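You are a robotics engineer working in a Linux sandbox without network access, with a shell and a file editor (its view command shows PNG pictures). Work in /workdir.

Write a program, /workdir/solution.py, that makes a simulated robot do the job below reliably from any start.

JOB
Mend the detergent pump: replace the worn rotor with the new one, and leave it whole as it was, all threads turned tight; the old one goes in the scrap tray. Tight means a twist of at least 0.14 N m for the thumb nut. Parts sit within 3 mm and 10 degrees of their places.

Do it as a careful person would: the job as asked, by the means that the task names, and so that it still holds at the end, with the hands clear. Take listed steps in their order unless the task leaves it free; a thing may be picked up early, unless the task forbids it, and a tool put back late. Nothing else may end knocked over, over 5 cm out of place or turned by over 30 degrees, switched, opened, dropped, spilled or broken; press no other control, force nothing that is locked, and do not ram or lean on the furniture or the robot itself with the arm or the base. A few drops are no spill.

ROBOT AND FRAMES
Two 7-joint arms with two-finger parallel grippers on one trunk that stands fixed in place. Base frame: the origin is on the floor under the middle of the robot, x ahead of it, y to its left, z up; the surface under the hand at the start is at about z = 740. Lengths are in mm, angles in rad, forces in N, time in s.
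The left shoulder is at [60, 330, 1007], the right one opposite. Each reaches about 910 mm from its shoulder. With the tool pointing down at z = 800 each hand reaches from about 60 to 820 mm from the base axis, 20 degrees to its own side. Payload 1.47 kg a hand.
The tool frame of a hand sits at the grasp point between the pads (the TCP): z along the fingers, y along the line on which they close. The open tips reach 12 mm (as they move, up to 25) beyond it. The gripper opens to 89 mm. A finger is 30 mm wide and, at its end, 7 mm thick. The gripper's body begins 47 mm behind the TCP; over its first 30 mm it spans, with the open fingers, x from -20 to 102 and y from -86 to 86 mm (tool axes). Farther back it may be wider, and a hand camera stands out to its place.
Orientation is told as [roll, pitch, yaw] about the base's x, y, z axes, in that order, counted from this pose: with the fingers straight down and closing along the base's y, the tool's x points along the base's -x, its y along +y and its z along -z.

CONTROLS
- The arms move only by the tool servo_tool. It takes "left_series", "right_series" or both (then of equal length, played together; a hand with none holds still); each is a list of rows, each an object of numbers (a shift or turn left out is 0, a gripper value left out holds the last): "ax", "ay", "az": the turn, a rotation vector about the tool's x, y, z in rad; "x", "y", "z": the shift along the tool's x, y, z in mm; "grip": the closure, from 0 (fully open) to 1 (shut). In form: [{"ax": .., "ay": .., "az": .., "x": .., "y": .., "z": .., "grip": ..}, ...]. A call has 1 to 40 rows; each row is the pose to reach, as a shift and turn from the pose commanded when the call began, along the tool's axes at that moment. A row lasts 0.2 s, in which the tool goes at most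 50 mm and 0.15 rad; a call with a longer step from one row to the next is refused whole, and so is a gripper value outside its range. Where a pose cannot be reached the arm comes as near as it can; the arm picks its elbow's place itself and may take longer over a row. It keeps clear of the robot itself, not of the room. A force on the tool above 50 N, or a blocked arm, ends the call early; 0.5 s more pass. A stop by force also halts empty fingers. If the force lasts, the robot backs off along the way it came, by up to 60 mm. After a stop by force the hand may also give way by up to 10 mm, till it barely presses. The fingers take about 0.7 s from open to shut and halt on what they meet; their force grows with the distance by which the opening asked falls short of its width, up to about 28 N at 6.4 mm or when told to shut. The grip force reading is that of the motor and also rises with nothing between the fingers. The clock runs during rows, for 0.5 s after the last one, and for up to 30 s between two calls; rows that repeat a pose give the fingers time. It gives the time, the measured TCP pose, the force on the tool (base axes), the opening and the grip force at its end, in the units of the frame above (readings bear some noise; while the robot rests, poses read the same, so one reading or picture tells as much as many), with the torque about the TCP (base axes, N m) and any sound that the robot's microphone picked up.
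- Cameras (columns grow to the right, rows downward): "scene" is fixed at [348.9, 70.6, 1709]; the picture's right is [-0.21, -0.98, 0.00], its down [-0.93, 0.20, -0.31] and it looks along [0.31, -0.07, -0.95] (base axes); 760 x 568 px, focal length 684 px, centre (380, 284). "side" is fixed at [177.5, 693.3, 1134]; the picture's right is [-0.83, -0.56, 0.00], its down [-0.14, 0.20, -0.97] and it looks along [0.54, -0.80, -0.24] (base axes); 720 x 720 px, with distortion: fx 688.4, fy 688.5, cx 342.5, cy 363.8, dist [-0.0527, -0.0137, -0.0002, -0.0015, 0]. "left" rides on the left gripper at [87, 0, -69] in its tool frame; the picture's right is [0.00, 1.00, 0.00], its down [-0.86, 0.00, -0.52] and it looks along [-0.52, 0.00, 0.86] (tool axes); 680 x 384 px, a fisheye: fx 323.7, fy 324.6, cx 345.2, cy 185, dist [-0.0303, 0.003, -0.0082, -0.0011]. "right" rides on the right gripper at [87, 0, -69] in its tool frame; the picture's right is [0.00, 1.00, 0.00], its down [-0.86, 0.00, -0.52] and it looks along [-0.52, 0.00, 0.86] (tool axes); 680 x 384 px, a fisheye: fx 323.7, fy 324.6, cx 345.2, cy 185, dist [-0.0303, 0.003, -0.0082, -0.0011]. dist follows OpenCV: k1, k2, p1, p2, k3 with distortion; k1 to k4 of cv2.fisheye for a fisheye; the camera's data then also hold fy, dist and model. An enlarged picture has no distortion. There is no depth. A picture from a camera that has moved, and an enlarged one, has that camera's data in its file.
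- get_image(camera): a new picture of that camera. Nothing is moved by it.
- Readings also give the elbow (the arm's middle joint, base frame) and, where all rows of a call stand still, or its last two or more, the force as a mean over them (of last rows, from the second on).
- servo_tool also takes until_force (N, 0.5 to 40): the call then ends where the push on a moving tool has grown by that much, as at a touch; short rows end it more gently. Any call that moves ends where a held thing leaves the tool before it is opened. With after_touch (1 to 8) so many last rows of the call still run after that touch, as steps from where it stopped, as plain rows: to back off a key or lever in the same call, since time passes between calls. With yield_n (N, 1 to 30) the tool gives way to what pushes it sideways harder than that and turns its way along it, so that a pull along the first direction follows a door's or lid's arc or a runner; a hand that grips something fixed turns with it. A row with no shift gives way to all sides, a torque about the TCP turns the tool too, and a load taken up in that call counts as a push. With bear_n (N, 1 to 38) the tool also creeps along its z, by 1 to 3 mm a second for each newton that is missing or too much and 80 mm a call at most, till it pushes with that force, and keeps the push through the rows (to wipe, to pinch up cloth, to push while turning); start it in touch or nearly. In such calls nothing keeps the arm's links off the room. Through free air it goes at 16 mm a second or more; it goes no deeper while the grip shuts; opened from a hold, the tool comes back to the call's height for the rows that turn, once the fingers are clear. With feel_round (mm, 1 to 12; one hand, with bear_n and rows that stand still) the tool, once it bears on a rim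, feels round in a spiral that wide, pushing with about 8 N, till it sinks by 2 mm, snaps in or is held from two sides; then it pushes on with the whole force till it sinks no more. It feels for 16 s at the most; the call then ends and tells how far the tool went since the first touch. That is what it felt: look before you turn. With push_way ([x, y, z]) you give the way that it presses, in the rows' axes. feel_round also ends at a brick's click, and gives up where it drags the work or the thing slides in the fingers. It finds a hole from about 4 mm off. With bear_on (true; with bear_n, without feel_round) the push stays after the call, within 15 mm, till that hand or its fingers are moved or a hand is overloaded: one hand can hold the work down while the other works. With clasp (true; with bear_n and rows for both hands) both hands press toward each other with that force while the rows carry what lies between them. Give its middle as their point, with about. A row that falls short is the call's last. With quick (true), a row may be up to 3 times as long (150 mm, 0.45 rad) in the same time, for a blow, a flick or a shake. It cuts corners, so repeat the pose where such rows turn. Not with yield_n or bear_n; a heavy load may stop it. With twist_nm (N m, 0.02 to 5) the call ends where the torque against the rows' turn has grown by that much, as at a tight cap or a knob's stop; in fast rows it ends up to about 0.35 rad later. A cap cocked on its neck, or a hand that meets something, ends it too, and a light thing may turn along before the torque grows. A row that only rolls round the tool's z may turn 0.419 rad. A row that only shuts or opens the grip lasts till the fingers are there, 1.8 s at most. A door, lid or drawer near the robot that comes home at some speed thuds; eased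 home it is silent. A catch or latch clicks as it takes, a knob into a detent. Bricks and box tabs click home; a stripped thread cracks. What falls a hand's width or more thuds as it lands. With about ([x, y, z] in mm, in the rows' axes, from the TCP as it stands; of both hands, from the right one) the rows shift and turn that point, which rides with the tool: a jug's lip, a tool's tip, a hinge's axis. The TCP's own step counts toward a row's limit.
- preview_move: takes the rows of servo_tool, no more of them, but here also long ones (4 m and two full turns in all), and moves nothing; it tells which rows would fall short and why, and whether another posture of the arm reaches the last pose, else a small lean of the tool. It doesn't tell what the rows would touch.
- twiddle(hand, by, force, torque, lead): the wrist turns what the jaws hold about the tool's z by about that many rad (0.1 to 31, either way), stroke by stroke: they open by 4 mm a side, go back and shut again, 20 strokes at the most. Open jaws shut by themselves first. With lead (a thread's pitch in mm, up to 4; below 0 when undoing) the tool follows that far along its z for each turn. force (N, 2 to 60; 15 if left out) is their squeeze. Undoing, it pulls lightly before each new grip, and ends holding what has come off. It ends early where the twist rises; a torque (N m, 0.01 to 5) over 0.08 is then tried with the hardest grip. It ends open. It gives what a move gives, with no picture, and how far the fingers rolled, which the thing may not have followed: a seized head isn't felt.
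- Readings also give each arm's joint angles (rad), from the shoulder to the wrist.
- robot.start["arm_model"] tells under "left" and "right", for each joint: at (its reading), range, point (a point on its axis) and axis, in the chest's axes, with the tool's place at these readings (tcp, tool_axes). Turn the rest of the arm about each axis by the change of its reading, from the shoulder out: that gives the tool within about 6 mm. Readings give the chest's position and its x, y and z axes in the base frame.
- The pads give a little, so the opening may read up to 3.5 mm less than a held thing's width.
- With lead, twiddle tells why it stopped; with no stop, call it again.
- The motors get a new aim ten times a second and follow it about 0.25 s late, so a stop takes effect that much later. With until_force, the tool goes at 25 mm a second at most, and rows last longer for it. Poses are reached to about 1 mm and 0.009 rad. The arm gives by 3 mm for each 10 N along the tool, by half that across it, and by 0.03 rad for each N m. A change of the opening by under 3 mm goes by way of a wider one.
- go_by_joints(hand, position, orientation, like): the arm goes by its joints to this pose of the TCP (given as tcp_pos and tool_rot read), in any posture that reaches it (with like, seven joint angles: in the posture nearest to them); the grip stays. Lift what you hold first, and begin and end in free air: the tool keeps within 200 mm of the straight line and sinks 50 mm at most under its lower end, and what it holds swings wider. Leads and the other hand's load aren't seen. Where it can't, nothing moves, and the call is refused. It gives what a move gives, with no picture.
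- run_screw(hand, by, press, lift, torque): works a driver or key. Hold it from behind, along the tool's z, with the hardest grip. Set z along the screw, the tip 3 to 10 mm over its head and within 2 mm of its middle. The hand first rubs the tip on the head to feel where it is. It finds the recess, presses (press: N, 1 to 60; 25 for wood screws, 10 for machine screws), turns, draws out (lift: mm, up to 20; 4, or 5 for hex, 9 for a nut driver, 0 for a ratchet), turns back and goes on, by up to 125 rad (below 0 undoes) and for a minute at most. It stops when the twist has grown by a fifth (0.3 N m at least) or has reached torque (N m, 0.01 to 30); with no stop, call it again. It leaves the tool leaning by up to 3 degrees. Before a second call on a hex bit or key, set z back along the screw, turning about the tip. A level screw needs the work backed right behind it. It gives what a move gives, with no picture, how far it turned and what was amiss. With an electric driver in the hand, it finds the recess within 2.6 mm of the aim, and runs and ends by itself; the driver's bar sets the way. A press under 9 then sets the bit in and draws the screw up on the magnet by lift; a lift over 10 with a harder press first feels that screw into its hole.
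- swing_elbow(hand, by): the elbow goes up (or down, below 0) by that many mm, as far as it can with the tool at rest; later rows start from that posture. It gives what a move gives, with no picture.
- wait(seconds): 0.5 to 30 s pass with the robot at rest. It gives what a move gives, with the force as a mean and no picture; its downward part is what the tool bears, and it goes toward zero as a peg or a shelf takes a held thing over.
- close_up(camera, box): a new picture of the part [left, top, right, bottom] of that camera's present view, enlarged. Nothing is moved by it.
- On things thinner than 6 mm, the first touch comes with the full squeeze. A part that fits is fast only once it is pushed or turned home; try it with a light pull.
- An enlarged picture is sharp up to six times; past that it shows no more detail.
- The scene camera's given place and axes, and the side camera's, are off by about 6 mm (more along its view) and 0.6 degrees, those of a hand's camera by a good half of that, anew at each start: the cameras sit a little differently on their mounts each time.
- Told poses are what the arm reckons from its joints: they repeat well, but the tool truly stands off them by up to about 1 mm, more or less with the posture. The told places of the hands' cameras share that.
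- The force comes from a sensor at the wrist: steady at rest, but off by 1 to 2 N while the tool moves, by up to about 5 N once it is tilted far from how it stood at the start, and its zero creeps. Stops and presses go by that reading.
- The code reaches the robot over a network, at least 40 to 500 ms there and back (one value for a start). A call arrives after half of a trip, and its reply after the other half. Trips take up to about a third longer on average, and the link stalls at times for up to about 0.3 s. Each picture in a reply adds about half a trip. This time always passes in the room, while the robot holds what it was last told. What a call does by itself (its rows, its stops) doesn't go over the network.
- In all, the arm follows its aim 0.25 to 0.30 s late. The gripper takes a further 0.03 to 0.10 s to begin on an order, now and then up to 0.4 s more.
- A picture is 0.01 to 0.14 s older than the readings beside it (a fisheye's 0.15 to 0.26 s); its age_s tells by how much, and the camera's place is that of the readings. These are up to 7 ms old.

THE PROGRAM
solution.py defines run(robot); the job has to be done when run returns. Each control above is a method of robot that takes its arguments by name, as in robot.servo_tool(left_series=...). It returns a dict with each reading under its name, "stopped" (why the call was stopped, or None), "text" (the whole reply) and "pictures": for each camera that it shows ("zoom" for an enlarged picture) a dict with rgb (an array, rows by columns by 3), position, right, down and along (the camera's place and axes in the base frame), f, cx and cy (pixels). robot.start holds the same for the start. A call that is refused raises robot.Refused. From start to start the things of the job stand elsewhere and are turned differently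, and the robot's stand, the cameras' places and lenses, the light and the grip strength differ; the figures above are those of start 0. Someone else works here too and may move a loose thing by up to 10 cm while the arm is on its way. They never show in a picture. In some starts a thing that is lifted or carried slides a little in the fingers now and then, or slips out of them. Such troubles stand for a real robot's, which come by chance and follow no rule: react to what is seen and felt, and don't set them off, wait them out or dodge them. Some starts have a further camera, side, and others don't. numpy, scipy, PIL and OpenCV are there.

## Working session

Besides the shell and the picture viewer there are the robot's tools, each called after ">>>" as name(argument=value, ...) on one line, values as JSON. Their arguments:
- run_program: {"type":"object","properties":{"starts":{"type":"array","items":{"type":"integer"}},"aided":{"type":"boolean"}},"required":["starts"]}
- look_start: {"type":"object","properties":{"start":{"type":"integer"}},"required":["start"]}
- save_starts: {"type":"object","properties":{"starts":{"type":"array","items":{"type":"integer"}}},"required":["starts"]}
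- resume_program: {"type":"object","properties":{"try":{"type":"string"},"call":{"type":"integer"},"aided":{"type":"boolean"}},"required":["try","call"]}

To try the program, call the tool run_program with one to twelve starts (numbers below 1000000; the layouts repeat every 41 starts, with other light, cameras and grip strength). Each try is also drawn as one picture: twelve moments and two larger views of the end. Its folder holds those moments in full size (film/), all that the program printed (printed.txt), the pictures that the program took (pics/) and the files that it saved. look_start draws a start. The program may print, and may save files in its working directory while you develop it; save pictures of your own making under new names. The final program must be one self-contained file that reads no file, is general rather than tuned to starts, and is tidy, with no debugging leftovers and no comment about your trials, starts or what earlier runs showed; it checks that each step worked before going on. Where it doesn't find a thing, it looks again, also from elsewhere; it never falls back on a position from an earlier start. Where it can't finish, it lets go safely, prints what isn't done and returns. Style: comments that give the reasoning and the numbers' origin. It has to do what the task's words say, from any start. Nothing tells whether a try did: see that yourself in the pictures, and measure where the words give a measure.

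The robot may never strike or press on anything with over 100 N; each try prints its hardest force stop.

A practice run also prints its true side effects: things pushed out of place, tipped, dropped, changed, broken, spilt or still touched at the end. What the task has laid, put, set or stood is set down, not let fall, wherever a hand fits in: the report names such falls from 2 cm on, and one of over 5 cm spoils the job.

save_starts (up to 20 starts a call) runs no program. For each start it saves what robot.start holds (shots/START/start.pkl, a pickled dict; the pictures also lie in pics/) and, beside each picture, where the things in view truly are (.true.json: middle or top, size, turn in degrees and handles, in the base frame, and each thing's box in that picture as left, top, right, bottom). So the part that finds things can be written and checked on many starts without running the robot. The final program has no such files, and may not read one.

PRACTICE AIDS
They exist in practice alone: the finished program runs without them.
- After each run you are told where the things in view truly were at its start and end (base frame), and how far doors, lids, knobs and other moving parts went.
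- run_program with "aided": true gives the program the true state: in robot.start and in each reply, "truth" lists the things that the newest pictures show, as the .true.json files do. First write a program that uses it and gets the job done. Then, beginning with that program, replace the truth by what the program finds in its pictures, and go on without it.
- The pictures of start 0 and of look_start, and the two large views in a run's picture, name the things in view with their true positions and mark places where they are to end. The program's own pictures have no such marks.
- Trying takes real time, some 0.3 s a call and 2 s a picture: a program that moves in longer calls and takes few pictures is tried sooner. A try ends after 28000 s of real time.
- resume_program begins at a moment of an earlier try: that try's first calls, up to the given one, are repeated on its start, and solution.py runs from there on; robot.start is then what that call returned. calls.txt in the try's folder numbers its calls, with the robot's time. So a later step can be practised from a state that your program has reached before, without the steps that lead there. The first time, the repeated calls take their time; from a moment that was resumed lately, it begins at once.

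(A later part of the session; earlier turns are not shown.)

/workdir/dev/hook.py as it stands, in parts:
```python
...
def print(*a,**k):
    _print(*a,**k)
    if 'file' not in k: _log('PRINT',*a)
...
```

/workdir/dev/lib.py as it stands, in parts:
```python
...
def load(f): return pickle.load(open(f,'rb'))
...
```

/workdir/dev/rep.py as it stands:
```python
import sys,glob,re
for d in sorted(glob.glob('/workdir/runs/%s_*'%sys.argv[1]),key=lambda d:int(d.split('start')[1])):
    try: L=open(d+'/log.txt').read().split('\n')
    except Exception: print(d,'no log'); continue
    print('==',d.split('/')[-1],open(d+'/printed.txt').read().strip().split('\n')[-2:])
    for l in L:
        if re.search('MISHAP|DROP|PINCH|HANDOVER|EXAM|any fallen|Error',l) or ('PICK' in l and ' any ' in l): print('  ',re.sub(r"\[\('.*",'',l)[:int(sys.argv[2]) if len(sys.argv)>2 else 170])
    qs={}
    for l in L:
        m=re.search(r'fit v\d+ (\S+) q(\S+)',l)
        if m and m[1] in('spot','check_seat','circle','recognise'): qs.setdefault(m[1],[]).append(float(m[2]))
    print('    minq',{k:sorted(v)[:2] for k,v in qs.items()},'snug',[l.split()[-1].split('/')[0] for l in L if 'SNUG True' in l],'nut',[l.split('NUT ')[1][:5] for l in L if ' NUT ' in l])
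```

```bash
cd /workdir && python dev/rep.py 021 200 | cut -c1-220
```

```text
== 021_start83 ['The pump is mended.', 't 1034.0 views 62']
    239.1 c113 DROP at row 5 of 13
    243.4 c115 MISHAP the cover slipped out of the fingers 
    275.9 c134 EXAM e012 cover [571.2  123.92 739.6 ] [571.6 129.8 750.4] y35.3 t9.1 | T [573.0, 131.0] z740.0 y-145.0 t9
    275.9 c134 PICK left cover any fallen [571.6 129.8 750.4] y35.3 t9.1 (array([576.37, 133.19, 781.78,   4.12,  -0.12,   0.16]), 54, 'slant -0.04')
    348.4 c165 PICK right new rotor any  [ 762.9 -147.7  739.6] y39.9 t0.0 (array([ 761.37, -148.97,  778.6 ,    3.59,    0.06,   -0.08]), 40, 'slant 0.10')
    398.2 c194 DROP at row 10 of 13
    403.0 c196 MISHAP the new rotor slipped out of the fingers 
    424.3 c215 EXAM e029 new rotor [668.63  47.65 739.6 ] [648.   67.3 802.8] y100.2 t109.1 | T [660.0, 71.0] z779.0 y100.0 t110
    461.9 c219 PINCH new rotor left 11.9 [648.   67.3 802.8] y100.2 t109.1
    507.2 c245 EXAM e031 new rotor [496.71  70.18 739.6 ] [483.7  71.9 748.3] y84.7 t87.9 | T [496.0, 71.0] z740.0 y84.0 t89
    536.2 c247 PICK right new rotor any fallen [483.7  71.9 748.3] y84.7 t87.9 (array([514.24,  69.11, 768.22,   2.33,   0.01,   0.1 ]), 40, 'slant 1.43')
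    610.4 c288 MISHAP the thumb nut is not where it was 
    633.4 c307 EXAM e043 thumb nut [545.63  81.63 739.6 ] [544.6  81.7 740.3] y137.8 t0.5 | T [544.0, 82.0] z740.0 y-138.0 t0
    656.0 c309 PICK right thumb nut any fallen [544.6  81.7 740.3] y137.8 t0.5 (array([544.51,  81.75, 768.1 ,   4.01,   0.  ,   0.  ]), 45.2, 'slant 0.01')
    796.5 c381 DROP at row 11 of 12
    800.9 c383 MISHAP the thumb nut slipped out of the fingers 
    822.5 c402 EXAM e053 thumb nut [662.3   46.48 739.6 ] [594.1 -16.6 751.1] y133.8 t90.1 | T [600.0, -11.0] z736.0 y-47.0 t90
    841.2 c404 PICK right thumb nut any fallen [594.1 -16.6 751.1] y133.8 t90.1 (array([605.13,  -5.99, 771.  ,   3.37,   0.07,  -0.07]), 45.2, 'slant 1.67')
    892.4 c434 EXAM e056 thumb nut [546.4   44.91 739.6 ] [546.   46.7 740.4] y14.1 t0.5 | T [546.0, 47.0] z740.0 y-76.0 t0
    892.4 c434 PICK left thumb nut any fallen [546.   46.7 740.4] y14.1 t0.5 (array([545.89,  46.75, 768.28,   5.24,   0.  ,   0.  ]), 45.2, 'slant -0.00')
    minq {'circle': [0.76, 0.81], 'recognise': [0.82, 0.95], 'spot': [0.11, 0.68], 'check_seat': [0.74, 0.96]} snug ['0.37', '0.26'] nut ['62.08', '61.25', '67.97', '61.77', '68.03', '61.73']
== 021_start84 ['The pump is mended.', 't 1182.6 views 60']
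    284.7 c140 DROP at row 11 of 12
    289.3 c142 MISHAP the new rotor slipped out of the fingers 
    312.4 c161 EXAM e020 new rotor [679.81 227.43 740.1 ] [669.2 208.7 785.8] y90.0 t0.4 | T [670.0, 210.0] z786.0 y-90.0 t0
    312.4 c161 PICK left new rotor any fallen [669.2 208.7 785.8] y90.0 t0.4 (array([669.1 , 208.83, 826.  ,   1.77,  -0.  ,  -0.  ]), 30, 'slant -0.00')
    390.8 c191 DROP at row 11 of 16
    395.7 c193 MISHAP the cover slipped out of the fingers 
    464.7 c220 EXAM e030 cover [669.3  129.77 740.1 ] False False
    515.6 c236 EXAM e032 cover [557.3  169.77 740.1 ] [542.4 233.7 762.3] y71.5 t179.8 | T [543.0, 235.0] z740.0 y-109.0 t180
    548.3 c238 MISHAP the fingers met something on their way to the cover 
    618.0 c265 EXAM e035 cover [662.37 289.73 740.1 ] False False
    669.1 c281 EXAM e037 cover [482.37 217.73 740.1 ] [481.6 220.6 762.1] y71.7 t179.8 | T [482.0, 221.0] z739.0 y-109.0 t179
    704.0 c285 PINCH cover left 71.5 [481.6 220.6 762.1] y71.7 t179.8
    729.9 c295 HANDOVER left -> right 30.0
    780.5 c321 DROP at row 4 of 11
    784.4 c323 MISHAP the thumb nut slipped out of the fingers 
    807.0 c342 EXAM e045 thumb nut [710.63 215.69 740.1 ] False False
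    843.9 c358 EXAM e047 thumb nut [605.59 256.62 740.1 ] [609.5 263.9 750.6] y-37.7 t89.8 | T [605.0, 258.0] z736.0 y-38.0 t90
    872.5 c361 PINCH thumb nut left 22.5 [609.5 263.9 750.6] y-37.7 t89.8
    908.5 c385 EXAM e049 thumb nut [553.27 258.37 740.1 ] [551.7 266.9 750.4] y9.9 t89.2 | T [554.0, 259.0] z736.0 y9.0 t90
    908.5 c385 PICK left thumb nut any fallen [551.7 266.9 750.4] y9.9 t89.2 (array([554.38, 250.14, 773.8 ,   1.89,  -0.  ,  -0.  ]), 45.2, 'slant 1.56')
    minq {'circle': [0.82, 0.85], 'recognise': [0.94, 1.0], 'spot': [0.83, 0.9], 'check_seat': [0.74, 0.94]} snug ['0.25', '0.25'] nut ['62.40', '61.57', '68.63', '61.49', '68.36', '62.16']
== 021_start86 ['The pump is mended.', 't 999.8 views 52']
    217.7 c99 DROP at row 11 of 21
    223.7 c101 MISHAP the thumb nut slipped out of the fingers 
    248.7 c120 EXAM e011 thumb nut [557.11 170.6  738.7 ] [555.3 170.7 739.9] y139.9 t0.4 | T [555.0, 169.0] z740.0 y-91.0 t0
    248.7 c120 PICK left thumb nut any fallen [555.3 170.7 739.9] y139.9 t0.4 (array([553.51, 170.73, 771.77,   3.46,   0.  ,  -0.1 ]), 45.2, 'slant 0.09')
    323.4 c148 DROP at row 5 of 13
    327.8 c150 MISHAP the worn rotor slipped out of the fingers 
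    351.9 c169 EXAM e016 worn rotor [616.89  87.15 738.7 ] [628.4  88.  748. ] y96.4 t88.0 | T [615.0, 85.0] z740.0 y96.0 t89
    388.5 c172 PINCH worn rotor left 39.7 [628.4  88.  748. ] y96.4 t88.0
    424.9 c196 EXAM e018 worn rotor [535.83  99.42 738.7 ] [545.2  91.2 748.1] y46.2 t89.1 | T [535.0, 99.0] z740.0 y46.0 t89
    454.9 c198 PICK right worn rotor any fallen [545.2  91.2 748.1] y46.2 t89.1 (array([525.92, 109.7 , 769.64,   4.76,   0.07,   0.07]), 40, 'slant 1.66')
    469.3 c204 MISHAP the worn rotor slipped out of the fingers 
    498.2 c224 EXAM e020 worn rotor [575.61 106.39 738.7 ] [575.1 107.1 739.5] y49.6 t0.2 | T [575.0, 106.0] z740.0 y49.0 t0
    498.2 c224 PICK left worn rotor any fallen [575.1 107.1 739.5] y49.6 t0.2 (array([575.14, 107.09, 778.59,   1.27,  -0.  ,   0.  ]), 40, 'slant 0.00')
    526.2 c228 MISHAP the fingers missed the worn rotor 
    549.9 c247 EXAM e022 worn rotor [487.9   99.82 738.7 ] [487.2 100.5 739.5] y-130.5 t0.2 | T [487.0, 99.0] z740.0 y49.0 t0
    549.9 c247 PICK left worn rotor any fallen [487.2 100.5 739.5] y-130.5 t0.2 (array([487.22, 100.46, 778.63,   1.36,  -0.  ,   0.  ]), 40, 'slant -0.00')
    648.7 c295 DROP at row 9 of 16
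    653.8 c297 MISHAP the cover slipped out of the fingers 
    686.5 c316 EXAM e037 cover [620.24 135.36 738.7 ] [541.4 202.9 748.9] y90.3 t14.0 | T [544.0, 201.0] z740.0 y-90.0 t14
    686.5 c316 PICK left cover any fallen [541.4 202.9 748.9] y90.3 t14.0 (array([548.28, 202.94, 781.9 ,   3.4 ,  -0.  ,   0.2 ]), 54, 'slant 0.04')
    minq {'circle': [0.75, 0.77], 'recognise': [0.86, 0.94], 'spot': [0.61, 0.73], 'check_seat': [0.75, 0.95]} snug ['0.25', '0.41'] nut ['62.32', '62.18', '68.23', '61.58', '68.07', '61.97']
== 021_start89 ['The pump is mended.', 't 806.4 views 52']
    217.8 c108 DROP at row 5 of 15
    222.4 c110 MISHAP the cover slipped out of the fingers 
    254.4 c129 EXAM e012 cover [492.19 127.55 739.5 ] [473.5 160.4 740.4] y78.5 t0.0 | T [474.0, 160.0] z740.0 y-101.0 t0
    254.4 c129 PICK left cover any fallen [473.5 160.4 740.4] y78.5 t0.0 (array([474.16, 150.46, 772.31,   2.04,  -0.  ,  -0.  ]), 54, 'slant -0.00')
    322.1 c161 MISHAP the new rotor is not where it was 
    333.3 c171 DROP at row 15 of 17
    338.7 c173 MISHAP the new rotor slipped out of the fingers 
    359.9 c192 EXAM e024 new rotor [601.29 234.45 739.5 ] [576.  213.8 796.2] y82.1 t66.7 | T [587.0, 211.0] z784.0 y-98.0 t66
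    359.9 c192 PICK left new rotor any fallen [576.  213.8 796.2] y82.1 t66.7 (array([602.48, 207.51, 826.19,   3.13,  -0.  ,  -0.  ]), 30, 'slant 1.16')
    469.4 c237 DROP at row 9 of 12
    474.2 c239 MISHAP the thumb nut slipped out of the fingers 
    495.0 c258 EXAM e037 thumb nut [562.13 281.78 739.5 ] [548.4 258.6 802. ] y4.9 t0.8 | T [548.0, 259.0] z802.0 y-82.0 t0
    495.0 c258 PICK left thumb nut any fallen [548.4 258.6 802. ] y4.9 t0.8 (array([544.2 , 263.01, 831.2 ,   5.63,   0.  ,   0.  ]), 45.2, 'slant 0.01')
    643.4 c324 MISHAP the thumb nut is not where it was 
    665.4 c343 EXAM e046 thumb nut [436.73 192.1  739.5 ] [436.2 192.  739.8] y39.7 t0.4 | T [436.0, 192.0] z740.0 y-109.0 t0
    665.4 c343 PICK left thumb nut any fallen [436.2 192.  739.8] y39.7 t0.4 (array([436.18, 191.98, 767.65,   5.06,   0.  ,  -0.  ]), 45.2, 'slant -0.00')
    minq {'circle': [0.83, 0.85], 'recognise': [0.89, 0.91], 'spot': [0.0, 0.17], 'check_seat': [0.79, 0.98]} snug ['0.34', '0.30'] nut ['62.01', '61.82', '67.87', '61.90', '68.27', '61.93']
== 021_start90 ['The pump is mended.', 't 959.1 views 57']
    224.8 c110 DROP at row 2 of 14
    229.1 c112 MISHAP the cover slipped out of the fingers 
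    260.4 c131 EXAM e012 cover [488.2  112.05 741.2 ] [485.1 149.9 742.7] y85.2 t0.2 | T [485.0, 150.0] z740.0 y-95.0 t0
    260.4 c131 PICK left cover any fallen [485.1 149.9 742.7] y85.2 t0.2 (array([479.31, 141.65, 774.64,   1.39,  -0.  ,   0.  ]), 54, 'slant 0.00')
    340.5 c167 DROP at row 7 of 13
    344.5 c169 MISHAP the new rotor slipped out of the fingers 
    365.4 c188 EXAM e022 new rotor [643.93 304.99 741.2 ] [632.7 312.2 750.7] y64.0 t88.3 | T [644.0, 307.0] z740.0 y64.0 t89
    399.1 c191 PINCH new rotor left 26.5 [632.7 312.2 750.7] y64.0 t88.3
    432.6 c215 EXAM e024 new rotor [484.21 278.62 741.2 ] [474.  272.4 749.9] y122.8 t89.7 | T [485.0, 280.0] z740.0 y123.0 t89
    432.6 c215 PICK left new rotor any fallen [474.  272.4 749.9] y122.8 t89.7 (array([499.85, 289.03, 769.27,   3.81,  -0.05,   0.08]), 40, 'slant 1.47')
    645.3 c318 DROP at row 4 of 11
    649.0 c320 MISHAP the thumb nut slipped out of the fingers 
    699.1 c347 EXAM e044 thumb nut [587.31  99.38 741.2 ] False False
    756.7 c371 EXAM e047 thumb nut [633.21 150.29 741.2 ] False False
    793.1 c387 EXAM e049 thumb nut [454.12 109.25 741.2 ] [453.2  99.9 752.2] y-2.1 t89.6 | T [453.0, 108.0] z736.0 y-2.0 t90
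    793.1 c387 PICK left thumb nut any fallen [453.2  99.9 752.2] y-2.1 t89.6 (array([453.97, 120.08, 772.08,   5.16,  -0.2 ,   0.01]), 45.2, 'slant 1.36')
    828.7 c395 MISHAP the left arm was stopped: the arm fell short 
    833.7 c399 MISHAP the left arm was stopped: the arm fell short 
    minq {'circle': [0.79, 0.84], 'recognise': [0.81, 0.88], 'spot': [0.75, 0.86], 'check_seat': [0.73, 0.98]} snug ['0.23', '0.26'] nut ['61.88', '63.09', '68.39', '61.69', '67.89', '61.80']
== 021_start91 ['The pump is mended.', 't 1053.6 views 51']
    242.1 c109 DROP at row 3 of 15
    247.1 c111 MISHAP the cover slipped out of the fingers 
    283.3 c130 EXAM e012 cover [467.42 289.32 739.3 ] [469.8 250.8 762.6] y90.0 t179.8 | T [470.0, 251.0] z740.0 y-90.0 t180
    327.2 c134 PINCH cover left 71.4 [469.8 250.8 762.6] y90.0 t179.8
    354.0 c144 HANDOVER left -> right 30.0
    385.8 c157 DROP at row 1 of 20
    391.7 c159 MISHAP the worn rotor slipped out of the fingers 
    420.4 c178 EXAM e015 worn rotor [581.23 255.88 739.3 ] [617.8 209.7 797.8] y-66.5 t71.8 | T [606.0, 205.0] z788.0 y-67.0 t71
    420.4 c178 PICK left worn rotor any fallen [617.8 209.7 797.8] y-66.5 t71.8 (array([592.03, 199.26, 825.95,   0.63,  -0.  ,   0.  ]), 30, 'slant 1.25')
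    577.2 c242 DROP at row 4 of 11
    581.3 c244 MISHAP the thumb nut slipped out of the fingers 
    607.0 c263 EXAM e034 thumb nut [608.32 231.52 739.3 ] [540.3 295.6 756.7] y2.5 t174.1 | T [540.0, 294.0] z740.0 y124.0 t180
    607.0 c263 PICK left thumb nut any fallen [540.3 295.6 756.7] y2.5 t174.1 (array([539.65, 302.29, 766.97,   4.78,  -0.1 ,  -0.  ]), 45.2, 'slant 3.13')
    691.5 c295 EXAM e037 thumb nut [608.17 353.7  739.3 ] [599.6 352.1 745. ] y91.1 t52.5 | T [606.0, 353.0] z733.0 y150.0 t54
    691.5 c295 PICK left thumb nut any fallen [599.6 352.1 745. ] y91.1 t52.5 (array([618.93, 354.03, 768.9 ,   3.2 ,  -0.03,   0.3 ]), 45.2, 'slant 0.62')
    852.0 c364 MISHAP the thumb nut is not where it was 
    877.5 c383 EXAM e046 thumb nut [484.31 181.41 739.3 ] [494.2 180.8 750.7] y92.0 t89.7 | T [486.0, 180.0] z736.0 y-90.0 t90
    900.0 c385 PICK right thumb nut any fallen [494.2 180.8 750.7] y92.0 t89.7 (array([472.52, 180.07, 768.9 ,   5.43,   0.01,  -0.3 ]), 45.2, 'slant 1.27')
    minq {'circle': [0.79, 0.82], 'recognise': [0.79, 0.88], 'spot': [0.15, 0.77], 'check_seat': [0.71, 0.95]} snug ['0.37', '0.35'] nut ['62.84', '61.88', '68.23', '61.15', '67.85', '61.82']
== 021_start92 ['Stopped, as row 27 steps farther than a row can; nothing moved. Not done: take off the cover; put the worn rotor in the scrap tray; fit the new rotor; fit the cover; fit and tighten the first nut; fit an
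    237.1 c99 DROP at row 8 of 23
    243.8 c101 MISHAP the thumb nut slipped out of the fingers 
    272.4 c120 EXAM e011 thumb nut [392.41 -68.09 739.3 ] [401.2 -71.3 750.5] y76.8 t90.3 | T [393.0, -69.0] z736.0 y-103.0 t90
    272.4 c120 PICK left thumb nut any fallen [401.2 -71.3 750.5] y76.8 t90.3 (array([380.11, -66.3 , 768.9 ,   0.66,  -0.07,  -0.29]), 45.2, 'slant 1.28')
    314.9 c127 MISHAP the thumb nut slipped out of the fingers 
    349.6 c147 EXAM e013 thumb nut [433.    37.18 739.3 ] [436.6  30.3 750.7] y22.4 t90.2 | T [434.0, 38.0] z736.0 y22.0 t90
    373.7 c149 PICK right thumb nut any fallen [436.6  30.3 750.7] y22.4 t90.2 (array([428.36,  50.4 , 768.9 ,   4.3 ,  -0.28,  -0.11]), 45.2, 'slant 1.27')
    421.3 c166 DROP at row 5 of 15
    426.6 c168 MISHAP the cover slipped out of the fingers 
    497.2 c195 EXAM e016 cover [543.42 -16.17 739.3 ] False False
    570.8 c219 EXAM e019 cover [219.42 103.83 739.3 ] False False
    597.0 c220 MISHAP the left arm was stopped: the arm fell short 
    663.1 c247 EXAM e022 cover [179.42  75.83 739.3 ] False False
    699.5 c255 MISHAP the left camera can't get near enough 
    725.8 c266 MISHAP the left camera can't get near enough 
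    734.0 c269 MISHAP the left camera can't get near enough 
    803.3 c296 EXAM e027 cover [515.42 -40.17 739.3 ] False False
    minq {'circle': [0.84, 0.85], 'recognise': [0.93, 1.0]} snug [] nut ['61.94', '62.32']
== 021_start93 ['The pump is mended.', 't 975.8 views 47']
    239.4 c98 DROP at row 9 of 21
    245.8 c100 MISHAP the thumb nut slipped out of the fingers 
    275.4 c119 EXAM e011 thumb nut [545.22 120.16 739.  ] [544.6 109.6 749.8] y-6.6 t88.8 | T [546.0, 118.0] z736.0 y-5.0 t90
    275.4 c119 PICK left thumb nut any fallen [544.6 109.6 749.8] y-6.6 t88.8 (array([546.52, 129.73, 769.88,   5.01,  -0.2 ,   0.02]), 45.2, 'slant 1.35')
    313.1 c127 MISHAP the left arm was stopped: the arm fell short 
    349.7 c141 DROP at row 5 of 14
    354.8 c143 MISHAP the cover slipped out of the fingers 
    424.4 c170 EXAM e016 cover [320.4   60.28 739.  ] False False
    484.9 c188 EXAM e018 cover [568.4  192.28 739.  ] [568.2 192.7 740. ] y89.6 t0.0 | T [569.0, 193.0] z740.0 y-90.0 t0
    484.9 c188 PICK left cover any fallen [568.2 192.7 740. ] y89.6 t0.0 (array([568.19, 192.67, 771.94,   4.45,   0.  ,  -0.  ]), 54, 'slant -0.00')
    537.1 c205 DROP at row 1 of 16
    542.5 c207 MISHAP the worn rotor slipped out of the fingers 
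    579.0 c229 EXAM e022 worn rotor [701.67 223.17 739.  ] [685.1 208.7 795.9] y95.3 t35.2 | T [678.0, 209.0] z790.0 y-85.0 t35
    579.0 c229 PICK left worn rotor any fallen [685.1 208.7 795.9] y95.3 t35.2 (array([667.8 , 209.26, 831.61,   3.3 ,  -0.02,  -0.6 ]), 40, 'slant -0.01')
    minq {'circle': [0.81, 0.82], 'recognise': [0.92, 0.96], 'spot': [0.79, 0.93], 'check_seat': [0.77, 0.93]} snug ['0.29', '0.24'] nut ['62.03', '62.05', '68.32', '61.91', '67.78', '62.25']
== 021_start94 ['The hands could not be cleared, as too many tries failed.', 't 776.3 views 54']
    216.4 c98 DROP at row 3 of 22
    222.7 c100 MISHAP the thumb nut slipped out of the fingers 
    248.0 c119 EXAM e011 thumb nut [514.37 235.61 739.7 ] [502.  232.4 750.8] y108.4 t90.8 | T [509.0, 235.0] z736.0 y-71.0 t90
    276.8 c122 PINCH thumb nut left 21.8 [502.  232.4 750.8] y108.4 t90.8
    314.2 c146 EXAM e013 thumb nut [459.08 229.05 739.7 ] [452.8 220.9 751.2] y153.1 t89.5 | T [456.0, 228.0] z736.0 y-27.0 t90
    314.2 c146 PICK left thumb nut any fallen [452.8 220.9 751.2] y153.1 t89.5 (array([460.36, 236.08, 773.4 ,   4.48,   0.  ,  -0.  ]), 45.2, 'slant 1.56')
    423.5 c194 DROP at row 9 of 11
    427.9 c196 MISHAP the new rotor slipped out of the fingers 
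    451.9 c215 EXAM e024 new rotor [598.86 280.33 739.7 ] [571.9 260.4 798.3] y90.0 t77.0 | T [584.0, 260.0] z789.0 y90.0 t76
    451.9 c215 PICK left new rotor any fallen [571.9 260.4 798.3] y90.0 t77.0 (array([600.2 , 260.51, 825.6 ,   3.27,   0.  ,  -0.  ]), 30, 'slant 1.34')
    538.2 c247 DROP at row 10 of 13
    543.4 c249 MISHAP the cover slipped out of the fingers 
    577.0 c268 EXAM e033 cover [566.01 336.63 739.7 ] [475.8 252.  741. ] y99.7 t0.2 | T [475.0, 252.0] z740.0 y-80.0 t0
    577.0 c268 PICK left cover any fallen [475.8 252.  741. ] y99.7 t0.2 (array([471.93, 256.65, 772.86,   5.58,   0.  ,   0.  ]), 54, 'slant 0.00')
    641.0 c294 MISHAP the thumb nut is not where it was 
    664.6 c313 EXAM e041 thumb nut [399.47 300.86 739.7 ] [400.4 299.9 757.3] y167.2 t178.4 | T [400.0, 299.0] z740.0 y-64.0 t180
    664.6 c313 PICK left thumb nut any fallen [400.4 299.9 757.3] y167.2 t178.4 (array([400.21, 291.99, 767.37,   1.68,   0.1 ,  -0.  ]), 45.2, 'slant 3.02')
    704.0 c322 MISHAP the left arm was stopped: the arm fell short 
    710.1 c326 MISHAP the left arm was stopped: the arm fell short 
    716.3 c330 MISHAP the left arm was stopped: the arm fell short 
    722.3 c334 MISHAP the left arm was stopped: the arm fell short 
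    728.2 c338 MISHAP the left arm was stopped: the arm fell short 
    734.2 c342 MISHAP the left arm was stopped: the arm fell short 
    740.2 c346 MISHAP the left arm was stopped: the arm fell short 
    746.3 c350 MISHAP the left arm was stopped: the arm fell short 
    752.3 c354 MISHAP the left arm was stopped: the arm fell short 
    758.3 c358 MISHAP the left arm was stopped: the arm fell short 
    764.3 c362 MISHAP the left arm was stopped: the arm fell short 
    770.3 c366 MISHAP the left arm was stopped: the arm fell short 
    776.3 c370 MISHAP the left arm was stopped: the arm fell short 
    minq {'circle': [0.82, 0.83], 'recognise': [0.97, 0.98], 'spot': [0.0, 0.72], 'check_seat': [0.76, 0.99]} snug [] nut ['62.11', '61.96']
== 021_start95 ['The pump is mended.', 't 1213.9 views 63']
    131.6 c59 DROP at row 7 of 21
    137.8 c61 MISHAP the thumb nut slipped out of the fingers 
    153.1 c72 EXAM e008 thumb nut [635.02 191.69 739.5 ] False False
    164.6 c80 EXAM e009 thumb nut [652.17 113.86 739.5 ] False False
    214.1 c104 EXAM e012 thumb nut [700.59 167.52 739.5 ] [648.6 176.3 752.3] y108.4 t110.6 | T [620.0, 162.0] z802.0 y-90.0 t0
    214.1 c104 MISHAP neither hand can grip the thumb nut where it lies 
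    240.3 c115 EXAM e013 thumb nut [645.16 172.28 739.5 ] False False
    263.5 c131 EXAM e015 thumb nut [697.  205.  739.5] False False
    292.5 c139 EXAM e016 thumb nut [616.16 236.68 739.5 ] False False
    316.6 c155 EXAM e018 thumb nut [572.95 350.25 739.5 ] [570.7 360.8 744.7] y-4.1 t53.4 | T [573.0, 354.0] z733.0 y-153.0 t54
    316.6 c155 PICK left thumb nut any fallen [570.7 360.8 744.7] y-4.1 t53.4 (array([574.99, 343.  , 769.85,   4.92,   0.58,   0.14]), 45.2, 'slant -0.33')
    468.5 c212 DROP at row 6 of 16
    473.9 c214 MISHAP the cover slipped out of the fingers 
    508.6 c233 EXAM e023 cover [524.22 263.6  739.5 ] [524.4 264.7 740.1] y83.4 t0.2 | T [524.0, 265.0] z740.0 y-97.0 t0
    508.6 c233 PICK left cover any fallen [524.4 264.7 740.1] y83.4 t0.2 (array([528.3 , 255.55, 772.  ,   2.14,  -0.  ,  -0.  ]), 54, 'slant -0.00')
    559.8 c251 DROP at row 4 of 14
    564.6 c253 MISHAP the worn rotor slipped out of the fingers 
    590.4 c272 EXAM e027 worn rotor [694.79  61.86 739.5 ] [708.9  64.2 747.5] y95.7 t88.0 | T [696.0, 63.0] z740.0 y-85.0 t89
    626.2 c275 PINCH worn rotor left 46.4 [708.9  64.2 747.5] y95.7 t88.0
    667.3 c299 EXAM e029 worn rotor [551.48 341.08 739.5 ] [556.8 351.  747.5] y154.6 t87.9 | T [552.0, 339.0] z740.0 y-26.0 t89
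    699.5 c301 PICK left worn rotor any fallen [556.8 351.  747.5] y154.6 t87.9 (array([544.48, 325.04, 768.51,   1.14,  -0.  ,   0.  ]), 40, 'slant 1.53')
    773.7 c335 MISHAP the new rotor is not where it was 
    830.8 c367 MISHAP the thumb nut is not where it was 
    863.8 c388 EXAM e049 thumb nut [454.13 285.56 739.5 ] [462.4 283.8 750.3] y69.4 t90.3 | T [455.0, 287.0] z736.0 y-111.0 t90
    863.8 c388 PICK left thumb nut any fallen [462.4 283.8 750.3] y69.4 t90.3 (array([443.18, 291.  , 769.85,   2.88,  -0.21,  -0.56]), 45.2, 'slant -0.98')
    927.9 c417 EXAM e052 thumb nut [505.18 273.11 739.5 ] [506.8 266.7 744.7] y15.4 t52.3 | T [505.0, 273.0] z733.0 y145.0 t54
    927.9 c417 PICK left thumb nut any fallen [506.8 266.7 744.7] y15.4 t52.3 (array([500.82, 283.94, 769.85,   2.01,  -0.57,  -0.2 ]), 45.2, 'slant -0.31')
    minq {'circle': [0.76, 0.76], 'recognise': [0.89, 0.96], 'spot': [0.0, 0.0], 'check_seat': [0.72, 0.95]} snug ['0.38', '0.34'] nut ['62.49', '61.88', '68.27', '61.68', '68.15', '62.20']
```

```bash
cd /workdir && grep -n 'PICK\|MISHAP\|STEP\|GO ' runs/021_start94/log.txt | cut -c1-200 | tail -30; awk '/PICK left thumb nut any/{f=1} f{print; n++} n>40{exit}' runs/021_start94/log.txt | cut -c1-260
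```

```text
179: 385.0 c170 PICK left worn rotor straight  [570.6 260.3 785.7] y-90.1 t0.0 (array([570.62, 260.35, 824.8 ,   1.7 ,   0.  ,   0.  ]), 32, 'slant -0.00')
203: 413.2 c188 STEP fit_rotor []
204: 413.2 c188 PICK left new rotor straight  [694.  317.6 739.7] y73.3 t0.0 (array([694.02, 317.6 , 778.8 ,   1.3 ,   0.  ,   0.  ]), 40, 'slant -0.00')
215: 427.9 c196 MISHAP the new rotor slipped out of the fingers [('new rotor', [584.0, 260.0, 800.0], 90.0, 76), ('pump cover', [408.0, 195.0, 751.0], -84.0, 0), ('thumb nut', [456.0, 307.0, 748.0], -
229: 451.9 c215 PICK left new rotor any fallen [571.9 260.4 798.3] y90.0 t77.0 (array([600.2 , 260.51, 825.6 ,   3.27,   0.  ,  -0.  ]), 30, 'slant 1.34')
243: 506.0 c228 GO left [-0.501, -0.609, -0.014, 2.519, -0.012, 1.23, 0.017]
244: 506.0 c228 PICK left new rotor straight  [678.4 403.5 739.7] y95.8 t0.0 (array([678.43, 403.45, 778.8 ,   4.7 ,   0.  ,   0.  ]), 40, 'slant -0.00')
261: 528.5 c241 STEP fit_cover []
262: 528.5 c241 PICK left cover straight  [408.5 195.9 739.7] y-83.8 t0.0 (array([408.5 , 195.92, 771.6 ,   5.19,   0.  ,   0.  ]), 54, 'slant -0.00')
273: 543.4 c249 MISHAP the cover slipped out of the fingers [('new rotor', [570.0, 260.0, 799.0], 90.0, 0), ('pump cover', [475.0, 252.0, 751.0], -80.0, 0), ('thumb nut', [400.0, 299.0, 748.0], -64.0,
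287: 577.0 c268 PICK left cover any fallen [475.8 252.  741. ] y99.7 t0.2 (array([471.93, 256.65, 772.86,   5.58,   0.  ,   0.  ]), 54, 'slant 0.00')
300: 614.6 c279 PICK left cover straight  [408.6 196.2 739.7] y11.8 t0.0 (array([408.64, 196.25, 771.6 ,   3.71,   0.  ,   0.  ]), 54, 'slant -0.00')
317: 637.7 c292 STEP tighten ['thumb nut']
318: 637.7 c292 PICK left thumb nut straight  [455.9 307.3 739.7] y-119.9 t0.0 (array([455.88, 307.26, 767.54,   5.55,   0.  ,   0.  ]), 45.2, 'slant -0.00')
321: 641.0 c294 MISHAP the thumb nut is not where it was [('new rotor', [570.0, 260.0, 799.0], 90.0, 0), ('pump cover', [570.0, 260.0, 809.0], -90.0, 0), ('thumb nut', [400.0, 299.0, 748.0], -64.0, 18
335: 664.6 c313 PICK left thumb nut any fallen [400.4 299.9 757.3] y167.2 t178.4 (array([400.21, 291.99, 767.37,   1.68,   0.1 ,  -0.  ]), 45.2, 'slant 3.02')
346: 704.0 c322 MISHAP the left arm was stopped: the arm fell short [('new rotor', [570.0, 260.0, 799.0], 90.0, 0), ('pump cover', [570.0, 260.0, 809.0], -90.0, 0), ('thumb nut', [474.0, -30.0, 770.0]
353: 710.1 c326 MISHAP the left arm was stopped: the arm fell short [('new rotor', [570.0, 260.0, 799.0], 90.0, 0), ('pump cover', [570.0, 260.0, 809.0], -90.0, 0), ('thumb nut', [473.0, -29.0, 762.0]
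360: 716.3 c330 MISHAP the left arm was stopped: the arm fell short [('new rotor', [570.0, 260.0, 799.0], 90.0, 0), ('pump cover', [570.0, 260.0, 809.0], -90.0, 0), ('thumb nut', [472.0, -29.0, 768.0]
367: 722.3 c334 MISHAP the left arm was stopped: the arm fell short [('new rotor', [570.0, 260.0, 799.0], 90.0, 0), ('pump cover', [570.0, 260.0, 809.0], -90.0, 0), ('thumb nut', [472.0, -29.0, 769.0]
374: 728.2 c338 MISHAP the left arm was stopped: the arm fell short [('new rotor', [570.0, 260.0, 799.0], 90.0, 0), ('pump cover', [570.0, 260.0, 809.0], -90.0, 0), ('thumb nut', [472.0, -29.0, 768.0]
381: 734.2 c342 MISHAP the left arm was stopped: the arm fell short [('new rotor', [570.0, 260.0, 799.0], 90.0, 0), ('pump cover', [570.0, 260.0, 809.0], -90.0, 0), ('thumb nut', [472.0, -29.0, 769.0]
384: 734.2 c342 STEP free_hands []
390: 740.2 c346 MISHAP the left arm was stopped: the arm fell short [('new rotor', [570.0, 260.0, 799.0], 90.0, 0), ('pump cover', [570.0, 260.0, 809.0], -90.0, 0), ('thumb nut', [472.0, -29.0, 768.0]
397: 746.3 c350 MISHAP the left arm was stopped: the arm fell short [('new rotor', [570.0, 260.0, 799.0], 90.0, 0), ('pump cover', [570.0, 260.0, 809.0], -90.0, 0), ('thumb nut', [472.0, -29.0, 769.0]
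404: 752.3 c354 MISHAP the left arm was stopped: the arm fell short [('new rotor', [570.0, 260.0, 799.0], 90.0, 0), ('pump cover', [570.0, 260.0, 809.0], -90.0, 0), ('thumb nut', [473.0, -29.0, 767.0]
411: 758.3 c358 MISHAP the left arm was stopped: the arm fell short [('new rotor', [570.0, 260.0, 799.0], 90.0, 0), ('pump cover', [570.0, 260.0, 809.0], -90.0, 0), ('thumb nut', [472.0, -29.0, 769.0]
418: 764.3 c362 MISHAP the left arm was stopped: the arm fell short [('new rotor', [570.0, 260.0, 799.0], 90.0, 0), ('pump cover', [570.0, 260.0, 809.0], -90.0, 0), ('thumb nut', [472.0, -29.0, 769.0]
425: 770.3 c366 MISHAP the left arm was stopped: the arm fell short [('new rotor', [570.0, 260.0, 799.0], 90.0, 0), ('pump cover', [570.0, 260.0, 809.0], -90.0, 0), ('thumb nut', [472.0, -29.0, 764.0]
432: 776.3 c370 MISHAP the left arm was stopped: the arm fell short [('new rotor', [570.0, 260.0, 799.0], 90.0, 0), ('pump cover', [570.0, 260.0, 809.0], -90.0, 0), ('thumb nut', [472.0, -29.0, 770.0]
 314.2 c146 PICK left thumb nut any fallen [452.8 220.9 751.2] y153.1 t89.5 (array([460.36, 236.08, 773.4 ,   4.48,   0.  ,  -0.  ]), 45.2, 'slant 1.56')
 332.8 c147    . l 10  [460.5, 236.1, 816.1] j [ 1.07  0.1  -0.83  2.44  0.12  0.63  1.25] w 45.5 F [-0.7, 0.1, 0.8] M [0.0, -0.12, -0.01]  
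 334.4 c148    . l 4  [460.6, 236.0, 792.0] j [ 1.09  0.2  -0.84  2.46  0.28  0.56  1.13] w 45.5 F [-0.5, -0.1, 0.8] M [0.02, -0.07, 0.0]  
 336.8 c149    . l 8 {'until_force': 5} [460.5, 235.7, 773.5] j [ 1.04  0.26 -0.77  2.46  0.37  0.52  1.06] w 45.5 F [-0.2, -0.5, 1.0] M [0.07, -0.03, -0.01]  
 338.2 c150    . l 1  [460.4, 235.7, 773.4] j [ 1.04  0.26 -0.77  2.46  0.37  0.52  1.06] w 20.4 F [-0.4, -0.5, 0.6] M [0.08, -0.06, -0.01]  
 339.4 c151    . l 2 {'until_force': 14} [460.1, 235.5, 776.6] j [ 1.05  0.25 -0.78  2.46  0.36  0.53  1.08] w 20.4 F [-0.5, -0.7, 0.7] M [0.1, -0.07, 0.0]  
 344.1 c152    . l 18  [583.3, 433.0, 786.5] j [ 0.83  1.43 -1.1   2.46 -0.09 -1.31  1.24] w 20.4 F [-0.7, -0.4, 0.6] M [0.02, 0.12, 0.01]  
 344.1 c153   fit v014 check_hold q1.00 [596.1 435.6 762.2] y-168.7 t25.1 moved [0.18 0.04 0.34]
 344.1 c153 HOLD thumb nut [ 16.3  -0.  -22.2] y0.2 t89.7 at [596.1 435.6 762.2] y-168.7 t25.1 | T [600.0, 436.0] z756.0 y-59.0 t25
 346.1 c154    . l 4  [583.7, 432.9, 772.0] j [ 0.81  1.45 -1.06  2.44 -0.05 -1.31  1.23] w 20.4 F [-0.7, -0.5, 0.5] M [0.04, 0.09, 0.01]  
 348.5 c155    . l 14 {'until_force': 3} [583.8, 433.0, 767.1] j [ 0.81  1.46 -1.05  2.43 -0.04 -1.31  1.23] w 20.4 F [-0.2, 0.0, 1.1] M [0.02, 0.07, -0.02] stopped in row 8 (left hand): the force on the tool changed by as much as was asked; the commanded pose
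 349.7 c156    . l 1  [583.8, 433.0, 767.1] j [ 0.81  1.46 -1.05  2.43 -0.04 -1.31  1.23] w 32.6 F [-0.4, 0.0, 0.5] M [0.01, 0.1, -0.03]  
 351.3 c157    . l 4  [558.5, 427.9, 779.2] j [ 0.84  1.43 -1.05  2.53 -0.04 -1.36  1.21] w 32.6 F [-0.5, -0.1, 0.5] M [0.03, 0.09, -0.01]  
 351.3 c157 STEP take_off ['cover']
 354.7 c158    . l 13  [320.0, 480.9, 989.6] j [ 0.81  0.82 -1.99  2.15 -2.4  -1.44  2.22] w 32.6 F [-0.1, -0.6, 0.6] M [0.09, -0.02, -0.01]  
 360.8 c159 GO left [-0.49, -0.613, -0.028, 2.52, -0.016, 1.23, 0.019]
 360.8 c159 PICK left cover straight  [570.6 260.3 797.7] y-90.1 t0.0 (array([570.62, 260.35, 829.6 ,   1.7 ,   0.  ,   0.  ]), 46, 'slant -0.00')
 365.6 c160    . l 20  [570.7, 260.8, 873.6] j [ 0.01  0.26  0.14  2.   -0.04  0.89 -1.41] w 46.2 F [0.0, -0.5, 0.7] M [0.06, -0.01, 0.0]  
 367.2 c161    . l 4  [570.1, 260.6, 848.7] j [ 0.01  0.3   0.13  2.02 -0.05  0.83 -1.4 ] w 46.2 F [-0.4, -0.6, 0.5] M [0.09, -0.06, -0.01]  
 369.6 c162    . l 8 {'until_force': 5} [570.2, 260.4, 828.8] j [ 0.01  0.34  0.13  2.04 -0.06  0.78 -1.4 ] w 46.2 F [-0.1, -0.4, 0.3] M [0.06, -0.02, -0.01]  
 371.0 c163    . l 1  [570.1, 260.4, 829.0] j [ 0.01  0.33  0.13  2.04 -0.06  0.78 -1.4 ] w 30.0 F [-0.6, -0.4, 0.6] M [0.06, -0.08, -0.01]  
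 373.9 c164    . l 11 {'until_force': 14} [570.5, 260.8, 850.1] j [ 0.01  0.3   0.13  2.02 -0.05  0.83 -1.4 ] w 30.0 F [-0.4, -0.5, 0.0] M [0.07, -0.06, -0.02]  
 377.4 c165    . l 13  [407.4, 195.5, 790.8] j [ 0.13  0.03  0.24  2.6  -0.01  0.51 -1.09] w 30.0 F [-0.5, -0.3, 0.1] M [0.04, -0.08, -0.01]  
 377.4 c166   fit v015 check_hold q0.91 [407.5 195.8 759.7] y-83.8 t0.4 moved [0.02 0.46 0.24]
 377.4 c166 HOLD cover [  0.4  -0.1 -31.1] y-179.9 t0.3 at [407.5 195.8 759.7] y-83.8 t0.4 | T [407.0, 195.0] z759.0 y-84.0 t0
 379.4 c167    . l 4  [408.1, 195.9, 776.8] j [ 0.13  0.08  0.23  2.61 -0.04  0.46 -1.07] w 30.0 F [-0.6, -0.3, 0.1] M [0.03, -0.09, -0.01]  
 381.6 c168    . l 14 {'until_force': 3} [408.4, 195.6, 771.2] j [ 0.13  0.1   0.23  2.61 -0.04  0.44 -1.06] w 30.0 F [-0.1, -0.4, 1.2] M [0.04, -0.03, -0.01] stopped in row 8 (left hand): the force on the tool changed by as much as was asked; the commanded po
 383.4 c169    . l 1  [408.3, 195.6, 771.2] j [ 0.13  0.1   0.23  2.61 -0.04  0.44 -1.06] w 42.2 F [-0.3, -0.4, 1.2] M [0.05, -0.04, -0.01]  
 385.0 c170    . l 4  [407.9, 195.9, 801.6] j [ 0.13 -0.    0.24  2.6   0.    0.54 -1.1 ] w 42.2 F [-0.3, -0.4, 0.5] M [0.06, -0.04, -0.02]  
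 385.0 c170 STEP scrap []
 385.0 c170 PICK left worn rotor straight  [570.6 260.3 785.7] y-90.1 t0.0 (array([570.62, 260.35, 824.8 ,   1.7 ,   0.  ,   0.  ]), 32, 'slant -0.00')
 387.4 c171    . l 8  [571.0, 259.4, 865.9] j [ 0.01  0.27  0.14  2.   -0.05  0.87 -1.4 ] w 31.8 F [-0.1, -0.2, 1.0] M [0.02, -0.02, -0.01]  
 387.4 c172   fit v016 spot q0.94 [570.6 260.3 785.7] y-90.3 t0.0 moved [ 0.01 -0.04  0.  ]
 387.4 c172 SPOT worn rotor [570.6 260.3 785.7] y-90.3 t0.0 | T [570.0, 260.0] z786.0 y-90.0 t0
 389.4 c173    . l 4  [570.1, 260.4, 840.9] j [ 0.01  0.31  0.14  2.03 -0.06  0.8  -1.4 ] w 31.8 F [-0.5, -0.3, 0.7] M [0.05, -0.09, -0.01]  
 391.6 c174    . l 7 {'until_force': 5} [570.5, 260.2, 824.0] j [ 0.01  0.34  0.13  2.04 -0.07  0.76 -1.4 ] w 31.8 F [-0.3, -0.6, 0.8] M [0.09, -0.05, -0.01]  
 393.0 c175    . l 1  [570.6, 260.2, 824.2] j [ 0.01  0.34  0.13  2.04 -0.07  0.76 -1.4 ] w 15.9 F [-0.3, -0.6, 1.0] M [0.09, -0.05, 0.0]  
 395.6 c176    . l 9 {'until_force': 14} [570.1, 260.2, 841.8] j [ 0.    0.31  0.14  2.03 -0.06  0.81 -1.4 ] w 15.9 F [-0.3, -0.7, 1.0] M [0.1, -0.05, -0.02]  
 399.6 c177    . l 16  [610.9, 8.6, 816.9] j [ 0.32  0.75  0.28  1.43 -0.22  0.99 -1.44] w 15.9 F [-0.4, -0.6, 0.7] M [0.08, -0.07, -0.01]  
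 399.6 c178   fit v017 spot q0.95 [607.8   8.6 739.7] y23.4 t0.0 moved [ 0.56 -0.52  0.  ]
 399.6 c178 SPOT scrap tray [607.8   8.6 739.7] y23.4 t0.0 | T [607.0, 8.0] z740.0 y23.0 t0
```

```bash
cd /workdir && sed -n 335,354p runs/021_start94/log.txt | cut -c1-330; grep -rn "preview" dev/*.py | head; python - <<'E'
import pickle,glob
f=sorted(glob.glob('shots/*/start.pkl'))[0]
s=pickle.load(open(f,'rb'))
m=s['arm_model']
for side in ('left',):
    print(m[side].keys() if hasattr(m[side],'keys') else type(m[side]))
    print(m[side])
E
```

```text
 664.6 c313 PICK left thumb nut any fallen [400.4 299.9 757.3] y167.2 t178.4 (array([400.21, 291.99, 767.37,   1.68,   0.1 ,  -0.  ]), 45.2, 'slant 3.02')
 687.5 c314    . l 23  [399.9, 293.9, 825.0] j [ 0.18 -0.16 -0.04  2.68 -0.13  0.64 -0.4 ] w 45.5 F [0.0, -1.3, 1.3] M [0.17, -0.01, 0.0]  
 690.1 c315    . l 9  [400.4, 291.9, 814.0] j [ 0.25 -0.12 -0.1   2.67 -0.19  0.62 -1.27] w 45.5 F [-0.1, -0.8, 0.6] M [0.1, -0.02, -0.01]  
 691.9 c316    . l 4  [399.9, 292.5, 787.9] j [ 0.24 -0.04 -0.1   2.69 -0.22  0.52 -1.24] w 45.5 F [0.1, -0.4, 1.2] M [0.02, 0.01, 0.0]  
 694.5 c317    . l 9 {'until_force': 5} [399.8, 292.0, 766.9] j [ 0.24  0.04 -0.1   2.69 -0.24  0.44 -1.22] w 45.5 F [0.0, -0.6, 0.7] M [0.07, -0.01, -0.02]  
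 695.7 c318    . l 1  [399.7, 292.0, 766.9] j [ 0.24  0.04 -0.1   2.7  -0.24  0.44 -1.22] w 20.7 F [-0.1, -0.6, 0.8] M [0.07, -0.02, -0.01]  
 696.8 c319    . l 2 {'until_force': 14} [399.7, 292.1, 771.9] j [ 0.24  0.02 -0.1   2.7  -0.23  0.45 -1.22] w 20.7 F [-0.4, -0.6, 0.2] M [0.07, -0.06, -0.02]  
 702.4 c320    . l 19  [462.5, -18.9, 786.9] j [ 2.13  1.2  -1.17  2.45  3.06  0.86 -1.92] w 20.7 F [-0.9, -0.7, 0.1] M [0.04, -0.01, 0.1]  
 702.4 c321   fit v042 check_hold q0.92 [467.8 -23.4 776.9] y-40.8 t107.9 moved [ 0.45 -0.3   0.6 ]
 702.4 c321 HOLD thumb nut [  6.1  -0.1 -10.6] y180.0 t172.8 at [467.8 -23.4 776.9] y-40.8 t107.9 | T [474.0, -29.0] z757.0 y15.0 t109
 704.0 c322    . l 4  [462.4, -18.9, 782.8] j [ 2.24  1.48 -1.19  2.45  3.07  0.88 -1.62] w 20.7 F [-1.0, -0.5, -0.3] M [0.02, -0.04, 0.1]  left hand out of reach, approached as far as the arm can: row 2 (row 2: joint 5 at its end (1 is at the shoulder); short by 8.0 mm and 0.0 rad)
 704.0 c322 MISHAP the left arm was stopped: the arm fell short [('new rotor', [570.0, 260.0, 799.0], 90.0, 0), ('pump cover', [570.0, 260.0, 809.0], -90.0, 0), ('thumb nut', [474.0, -30.0, 770.0], 16.0, 109), ('thumb nut', [596.0, 435.0, 748.0], -57.0, 0), ('worn rotor', [608.0, 9.0, 756.0], -119.0, 0), ('scrap tray', [607.0, 8
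 704.0 c322 PRINT the left arm was stopped: the arm fell short; trying again
 706.4 c323    . l 8 {'until_force': 12} [462.6, -18.7, 802.9] j [ 2.26  1.45 -1.24  2.47  3.    0.88 -1.61] w 20.7 F [-1.1, -0.3, 0.3] M [0.05, 0.0, 0.09]  
 708.4 c324    . l 4  [460.1, -18.6, 784.8] j [ 2.24  1.47 -1.2   2.46  3.05  0.89 -1.62] w 20.7 F [-1.1, -0.3, 0.4] M [0.07, 0.02, 0.09]  
 708.4 c325   fit v043 check_hold q0.93 [465.4 -23.1 774.7] y-41.3 t108.4 moved [ 0.04 -0.02 -0.08]
 708.4 c325 HOLD thumb nut [  6.1  -0.1 -10.6] y180.0 t172.8 at [465.4 -23.1 774.7] y-41.3 t108.4 | T [471.0, -29.0] z755.0 y14.0 t109
 710.1 c326    . l 4  [461.9, -18.9, 775.6] j [ 2.22  1.46 -1.18  2.44  3.06  0.88 -1.65] w 20.7 F [-1.1, -0.5, 0.1] M [0.04, -0.01, 0.11]  left hand out of reach, approached as far as the arm can: row 3 (row 3: joint 5 at its end (1 is at the shoulder); short by 5.0 mm and 0.017 rad)
 710.1 c326 MISHAP the left arm was stopped: the arm fell short [('new rotor', [570.0, 260.0, 799.0], 90.0, 0), ('pump cover', [570.0, 260.0, 809.0], -90.0, 0), ('thumb nut', [473.0, -29.0, 762.0], 14.0, 110), ('thumb nut', [596.0, 435.0, 748.0], -57.0, 0), ('worn rotor', [608.0, 9.0, 756.0], -119.0, 0), ('scrap tray', [607.0, 8
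 710.1 c326 PRINT the left arm was stopped: the arm fell short; trying again
dict_keys(['at', 'range', 'point', 'axis', 'slides', 'tcp', 'tool_axes'])
{'at': [1.29695, -0.45483, -0.93218, 2.10818, -0.37071, 1.33343, -2.63388], 'range': [[-3.05433, 3.05433], [-2.02458, 2.05949], [-3.05433, 3.05433], [-0.05236, 3.15905], [-3.05433, 3.05433], [-1.65806, 3.10669], [-3.05433, 3.05433]], 'point': [[60.0, 330.0, 0.0], [60.0, 330.0, 0.0], [25.2, 453.9, 263.2], [73.4, 438.2, 277.0], [392.7, 292.6, 266.7], [392.7, 292.6, 266.7], [459.2, 255.6, 169.8]], 'axis': [[0.0, 0.0, -1.0], [0.9627, 0.2705, 0.0], [0.1188, -0.4229, -0.8983], [0.3789, 0.8556, -0.3527], [-0.8493, 0.4729, 0.2348], [0.4863, 0.8738, -0.0006], [0.0, 0.0007, 1.0]], 'slides': [False, False, False, False, False, False, False], 'tcp': [459.2, 255.5, 20.0], 'tool_axes': [[-1.0, 0.0001, 0.0], [0.0001, 1.0, -0.0007], [0.0, -0.0007, -1.0]]}
```

```bash
cd /workdir && sed -n 312,326p runs/021_start94/calls.txt | cut -c1-200; cat dev/x2.py | head -40; cat dev/build.sh
```

```text
312 664.6 s servo_tool
313 664.8 s close_up
314 687.5 s servo_tool
315 690.1 s servo_tool
316 691.9 s servo_tool
317 694.5 s servo_tool
318 695.7 s servo_tool
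319 696.8 s servo_tool
320 702.4 s servo_tool
321 702.6 s close_up
322 704.0 s servo_tool
323 706.4 s servo_tool
324 708.4 s servo_tool
325 708.6 s close_up
326 710.1 s servo_tool
def run(robot):
    robot=_Robot(robot); j=Job(robot); rng=np.random.default_rng(int(abs(robot.start['left_tcp_pos'][0]*100)))
    j.persist(j.survey); j.persist(j.find_loose); h=j.worker; N=[0]
    def collect(part,act,frac):
        _S['drop']=frac
        try: act()
        except Mishap as m: pass
        _S['drop']=None
        if part.seen: return
        h.rise(max(j.level+150-h.aim[2,3],5)); h.look()
        ts=[t for t in _S['truth'] if 'centre' in t and t['name']=={'cover':'pump cover'}.get(part.name,part.name)]
        if part.round:
            o=[n for n in j.nuts if n is not part][0]; ts.sort(key=lambda t:-gap(t['centre'],o.middle()))
        _log('FELL',part.name,ts[:1])
        if not ts: return
        c=np.array(ts[0]['centre'],float)
        try:
            wide=j.around(h,np.r_[c[:2]+rng.normal(0,15,2),j.level],170)
            near=j.around(h,c,75+part.radius*0.6,(c,part.radius+15))
        except Mishap: return
        N[0]+=1
        _pk.dump(dict(name=part.name,true=min([t for t in _S['truth'] if t['name']==ts[0]['name'] and 'centre' in t],key=lambda t:gap(t['centre'],c)),wide=[_pack(v) for v in wide],near=[_pack(v) for v in near],level=j.level,pump=j.pump,last=part.where,
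                      parts=[(p.name,p.where,p.seen) for p in j.parts]),open('fell%d.pkl'%N[0],'wb'))
        part.where=pose(c-[0,0,part.height/2])
    for nut in j.nuts:
        j.undo(h,nut); collect(nut,lambda:j.set_down(h,[h]),rng.uniform(0,0.7))
    j.pick(h,j.cover,True); j.lift_off(h,21)
    if rng.random()<0.6:
        collect(j.cover,lambda:j.set_down(h,[h]),rng.uniform(0.05,0.55))
    else:
        j.set_down(h,[h]); j.pick(h,j.worn,True); j.shaft=pose(j.worn.seat[:3,3],yaw_of(j.worn.where)); j.lift_off(h,17)
        collect(j.worn,lambda:j.travel(h,above(j.drop_pose(h),34)),rng.uniform(0.0,0.25))
        j.take(j.new,h)
        collect(j.new,lambda:j.travel(h,j.holding_at(h,above(j.shaft,24))),rng.uniform(0.5,0.8))
#!/bin/bash
cd /workdir
if [ "$1" = final ]; then cat src/*.py > solution.py; else cat src/*.py dev/hook.py $1 > solution.py; fi
python -m py_compile solution.py && wc -l solution.py
```

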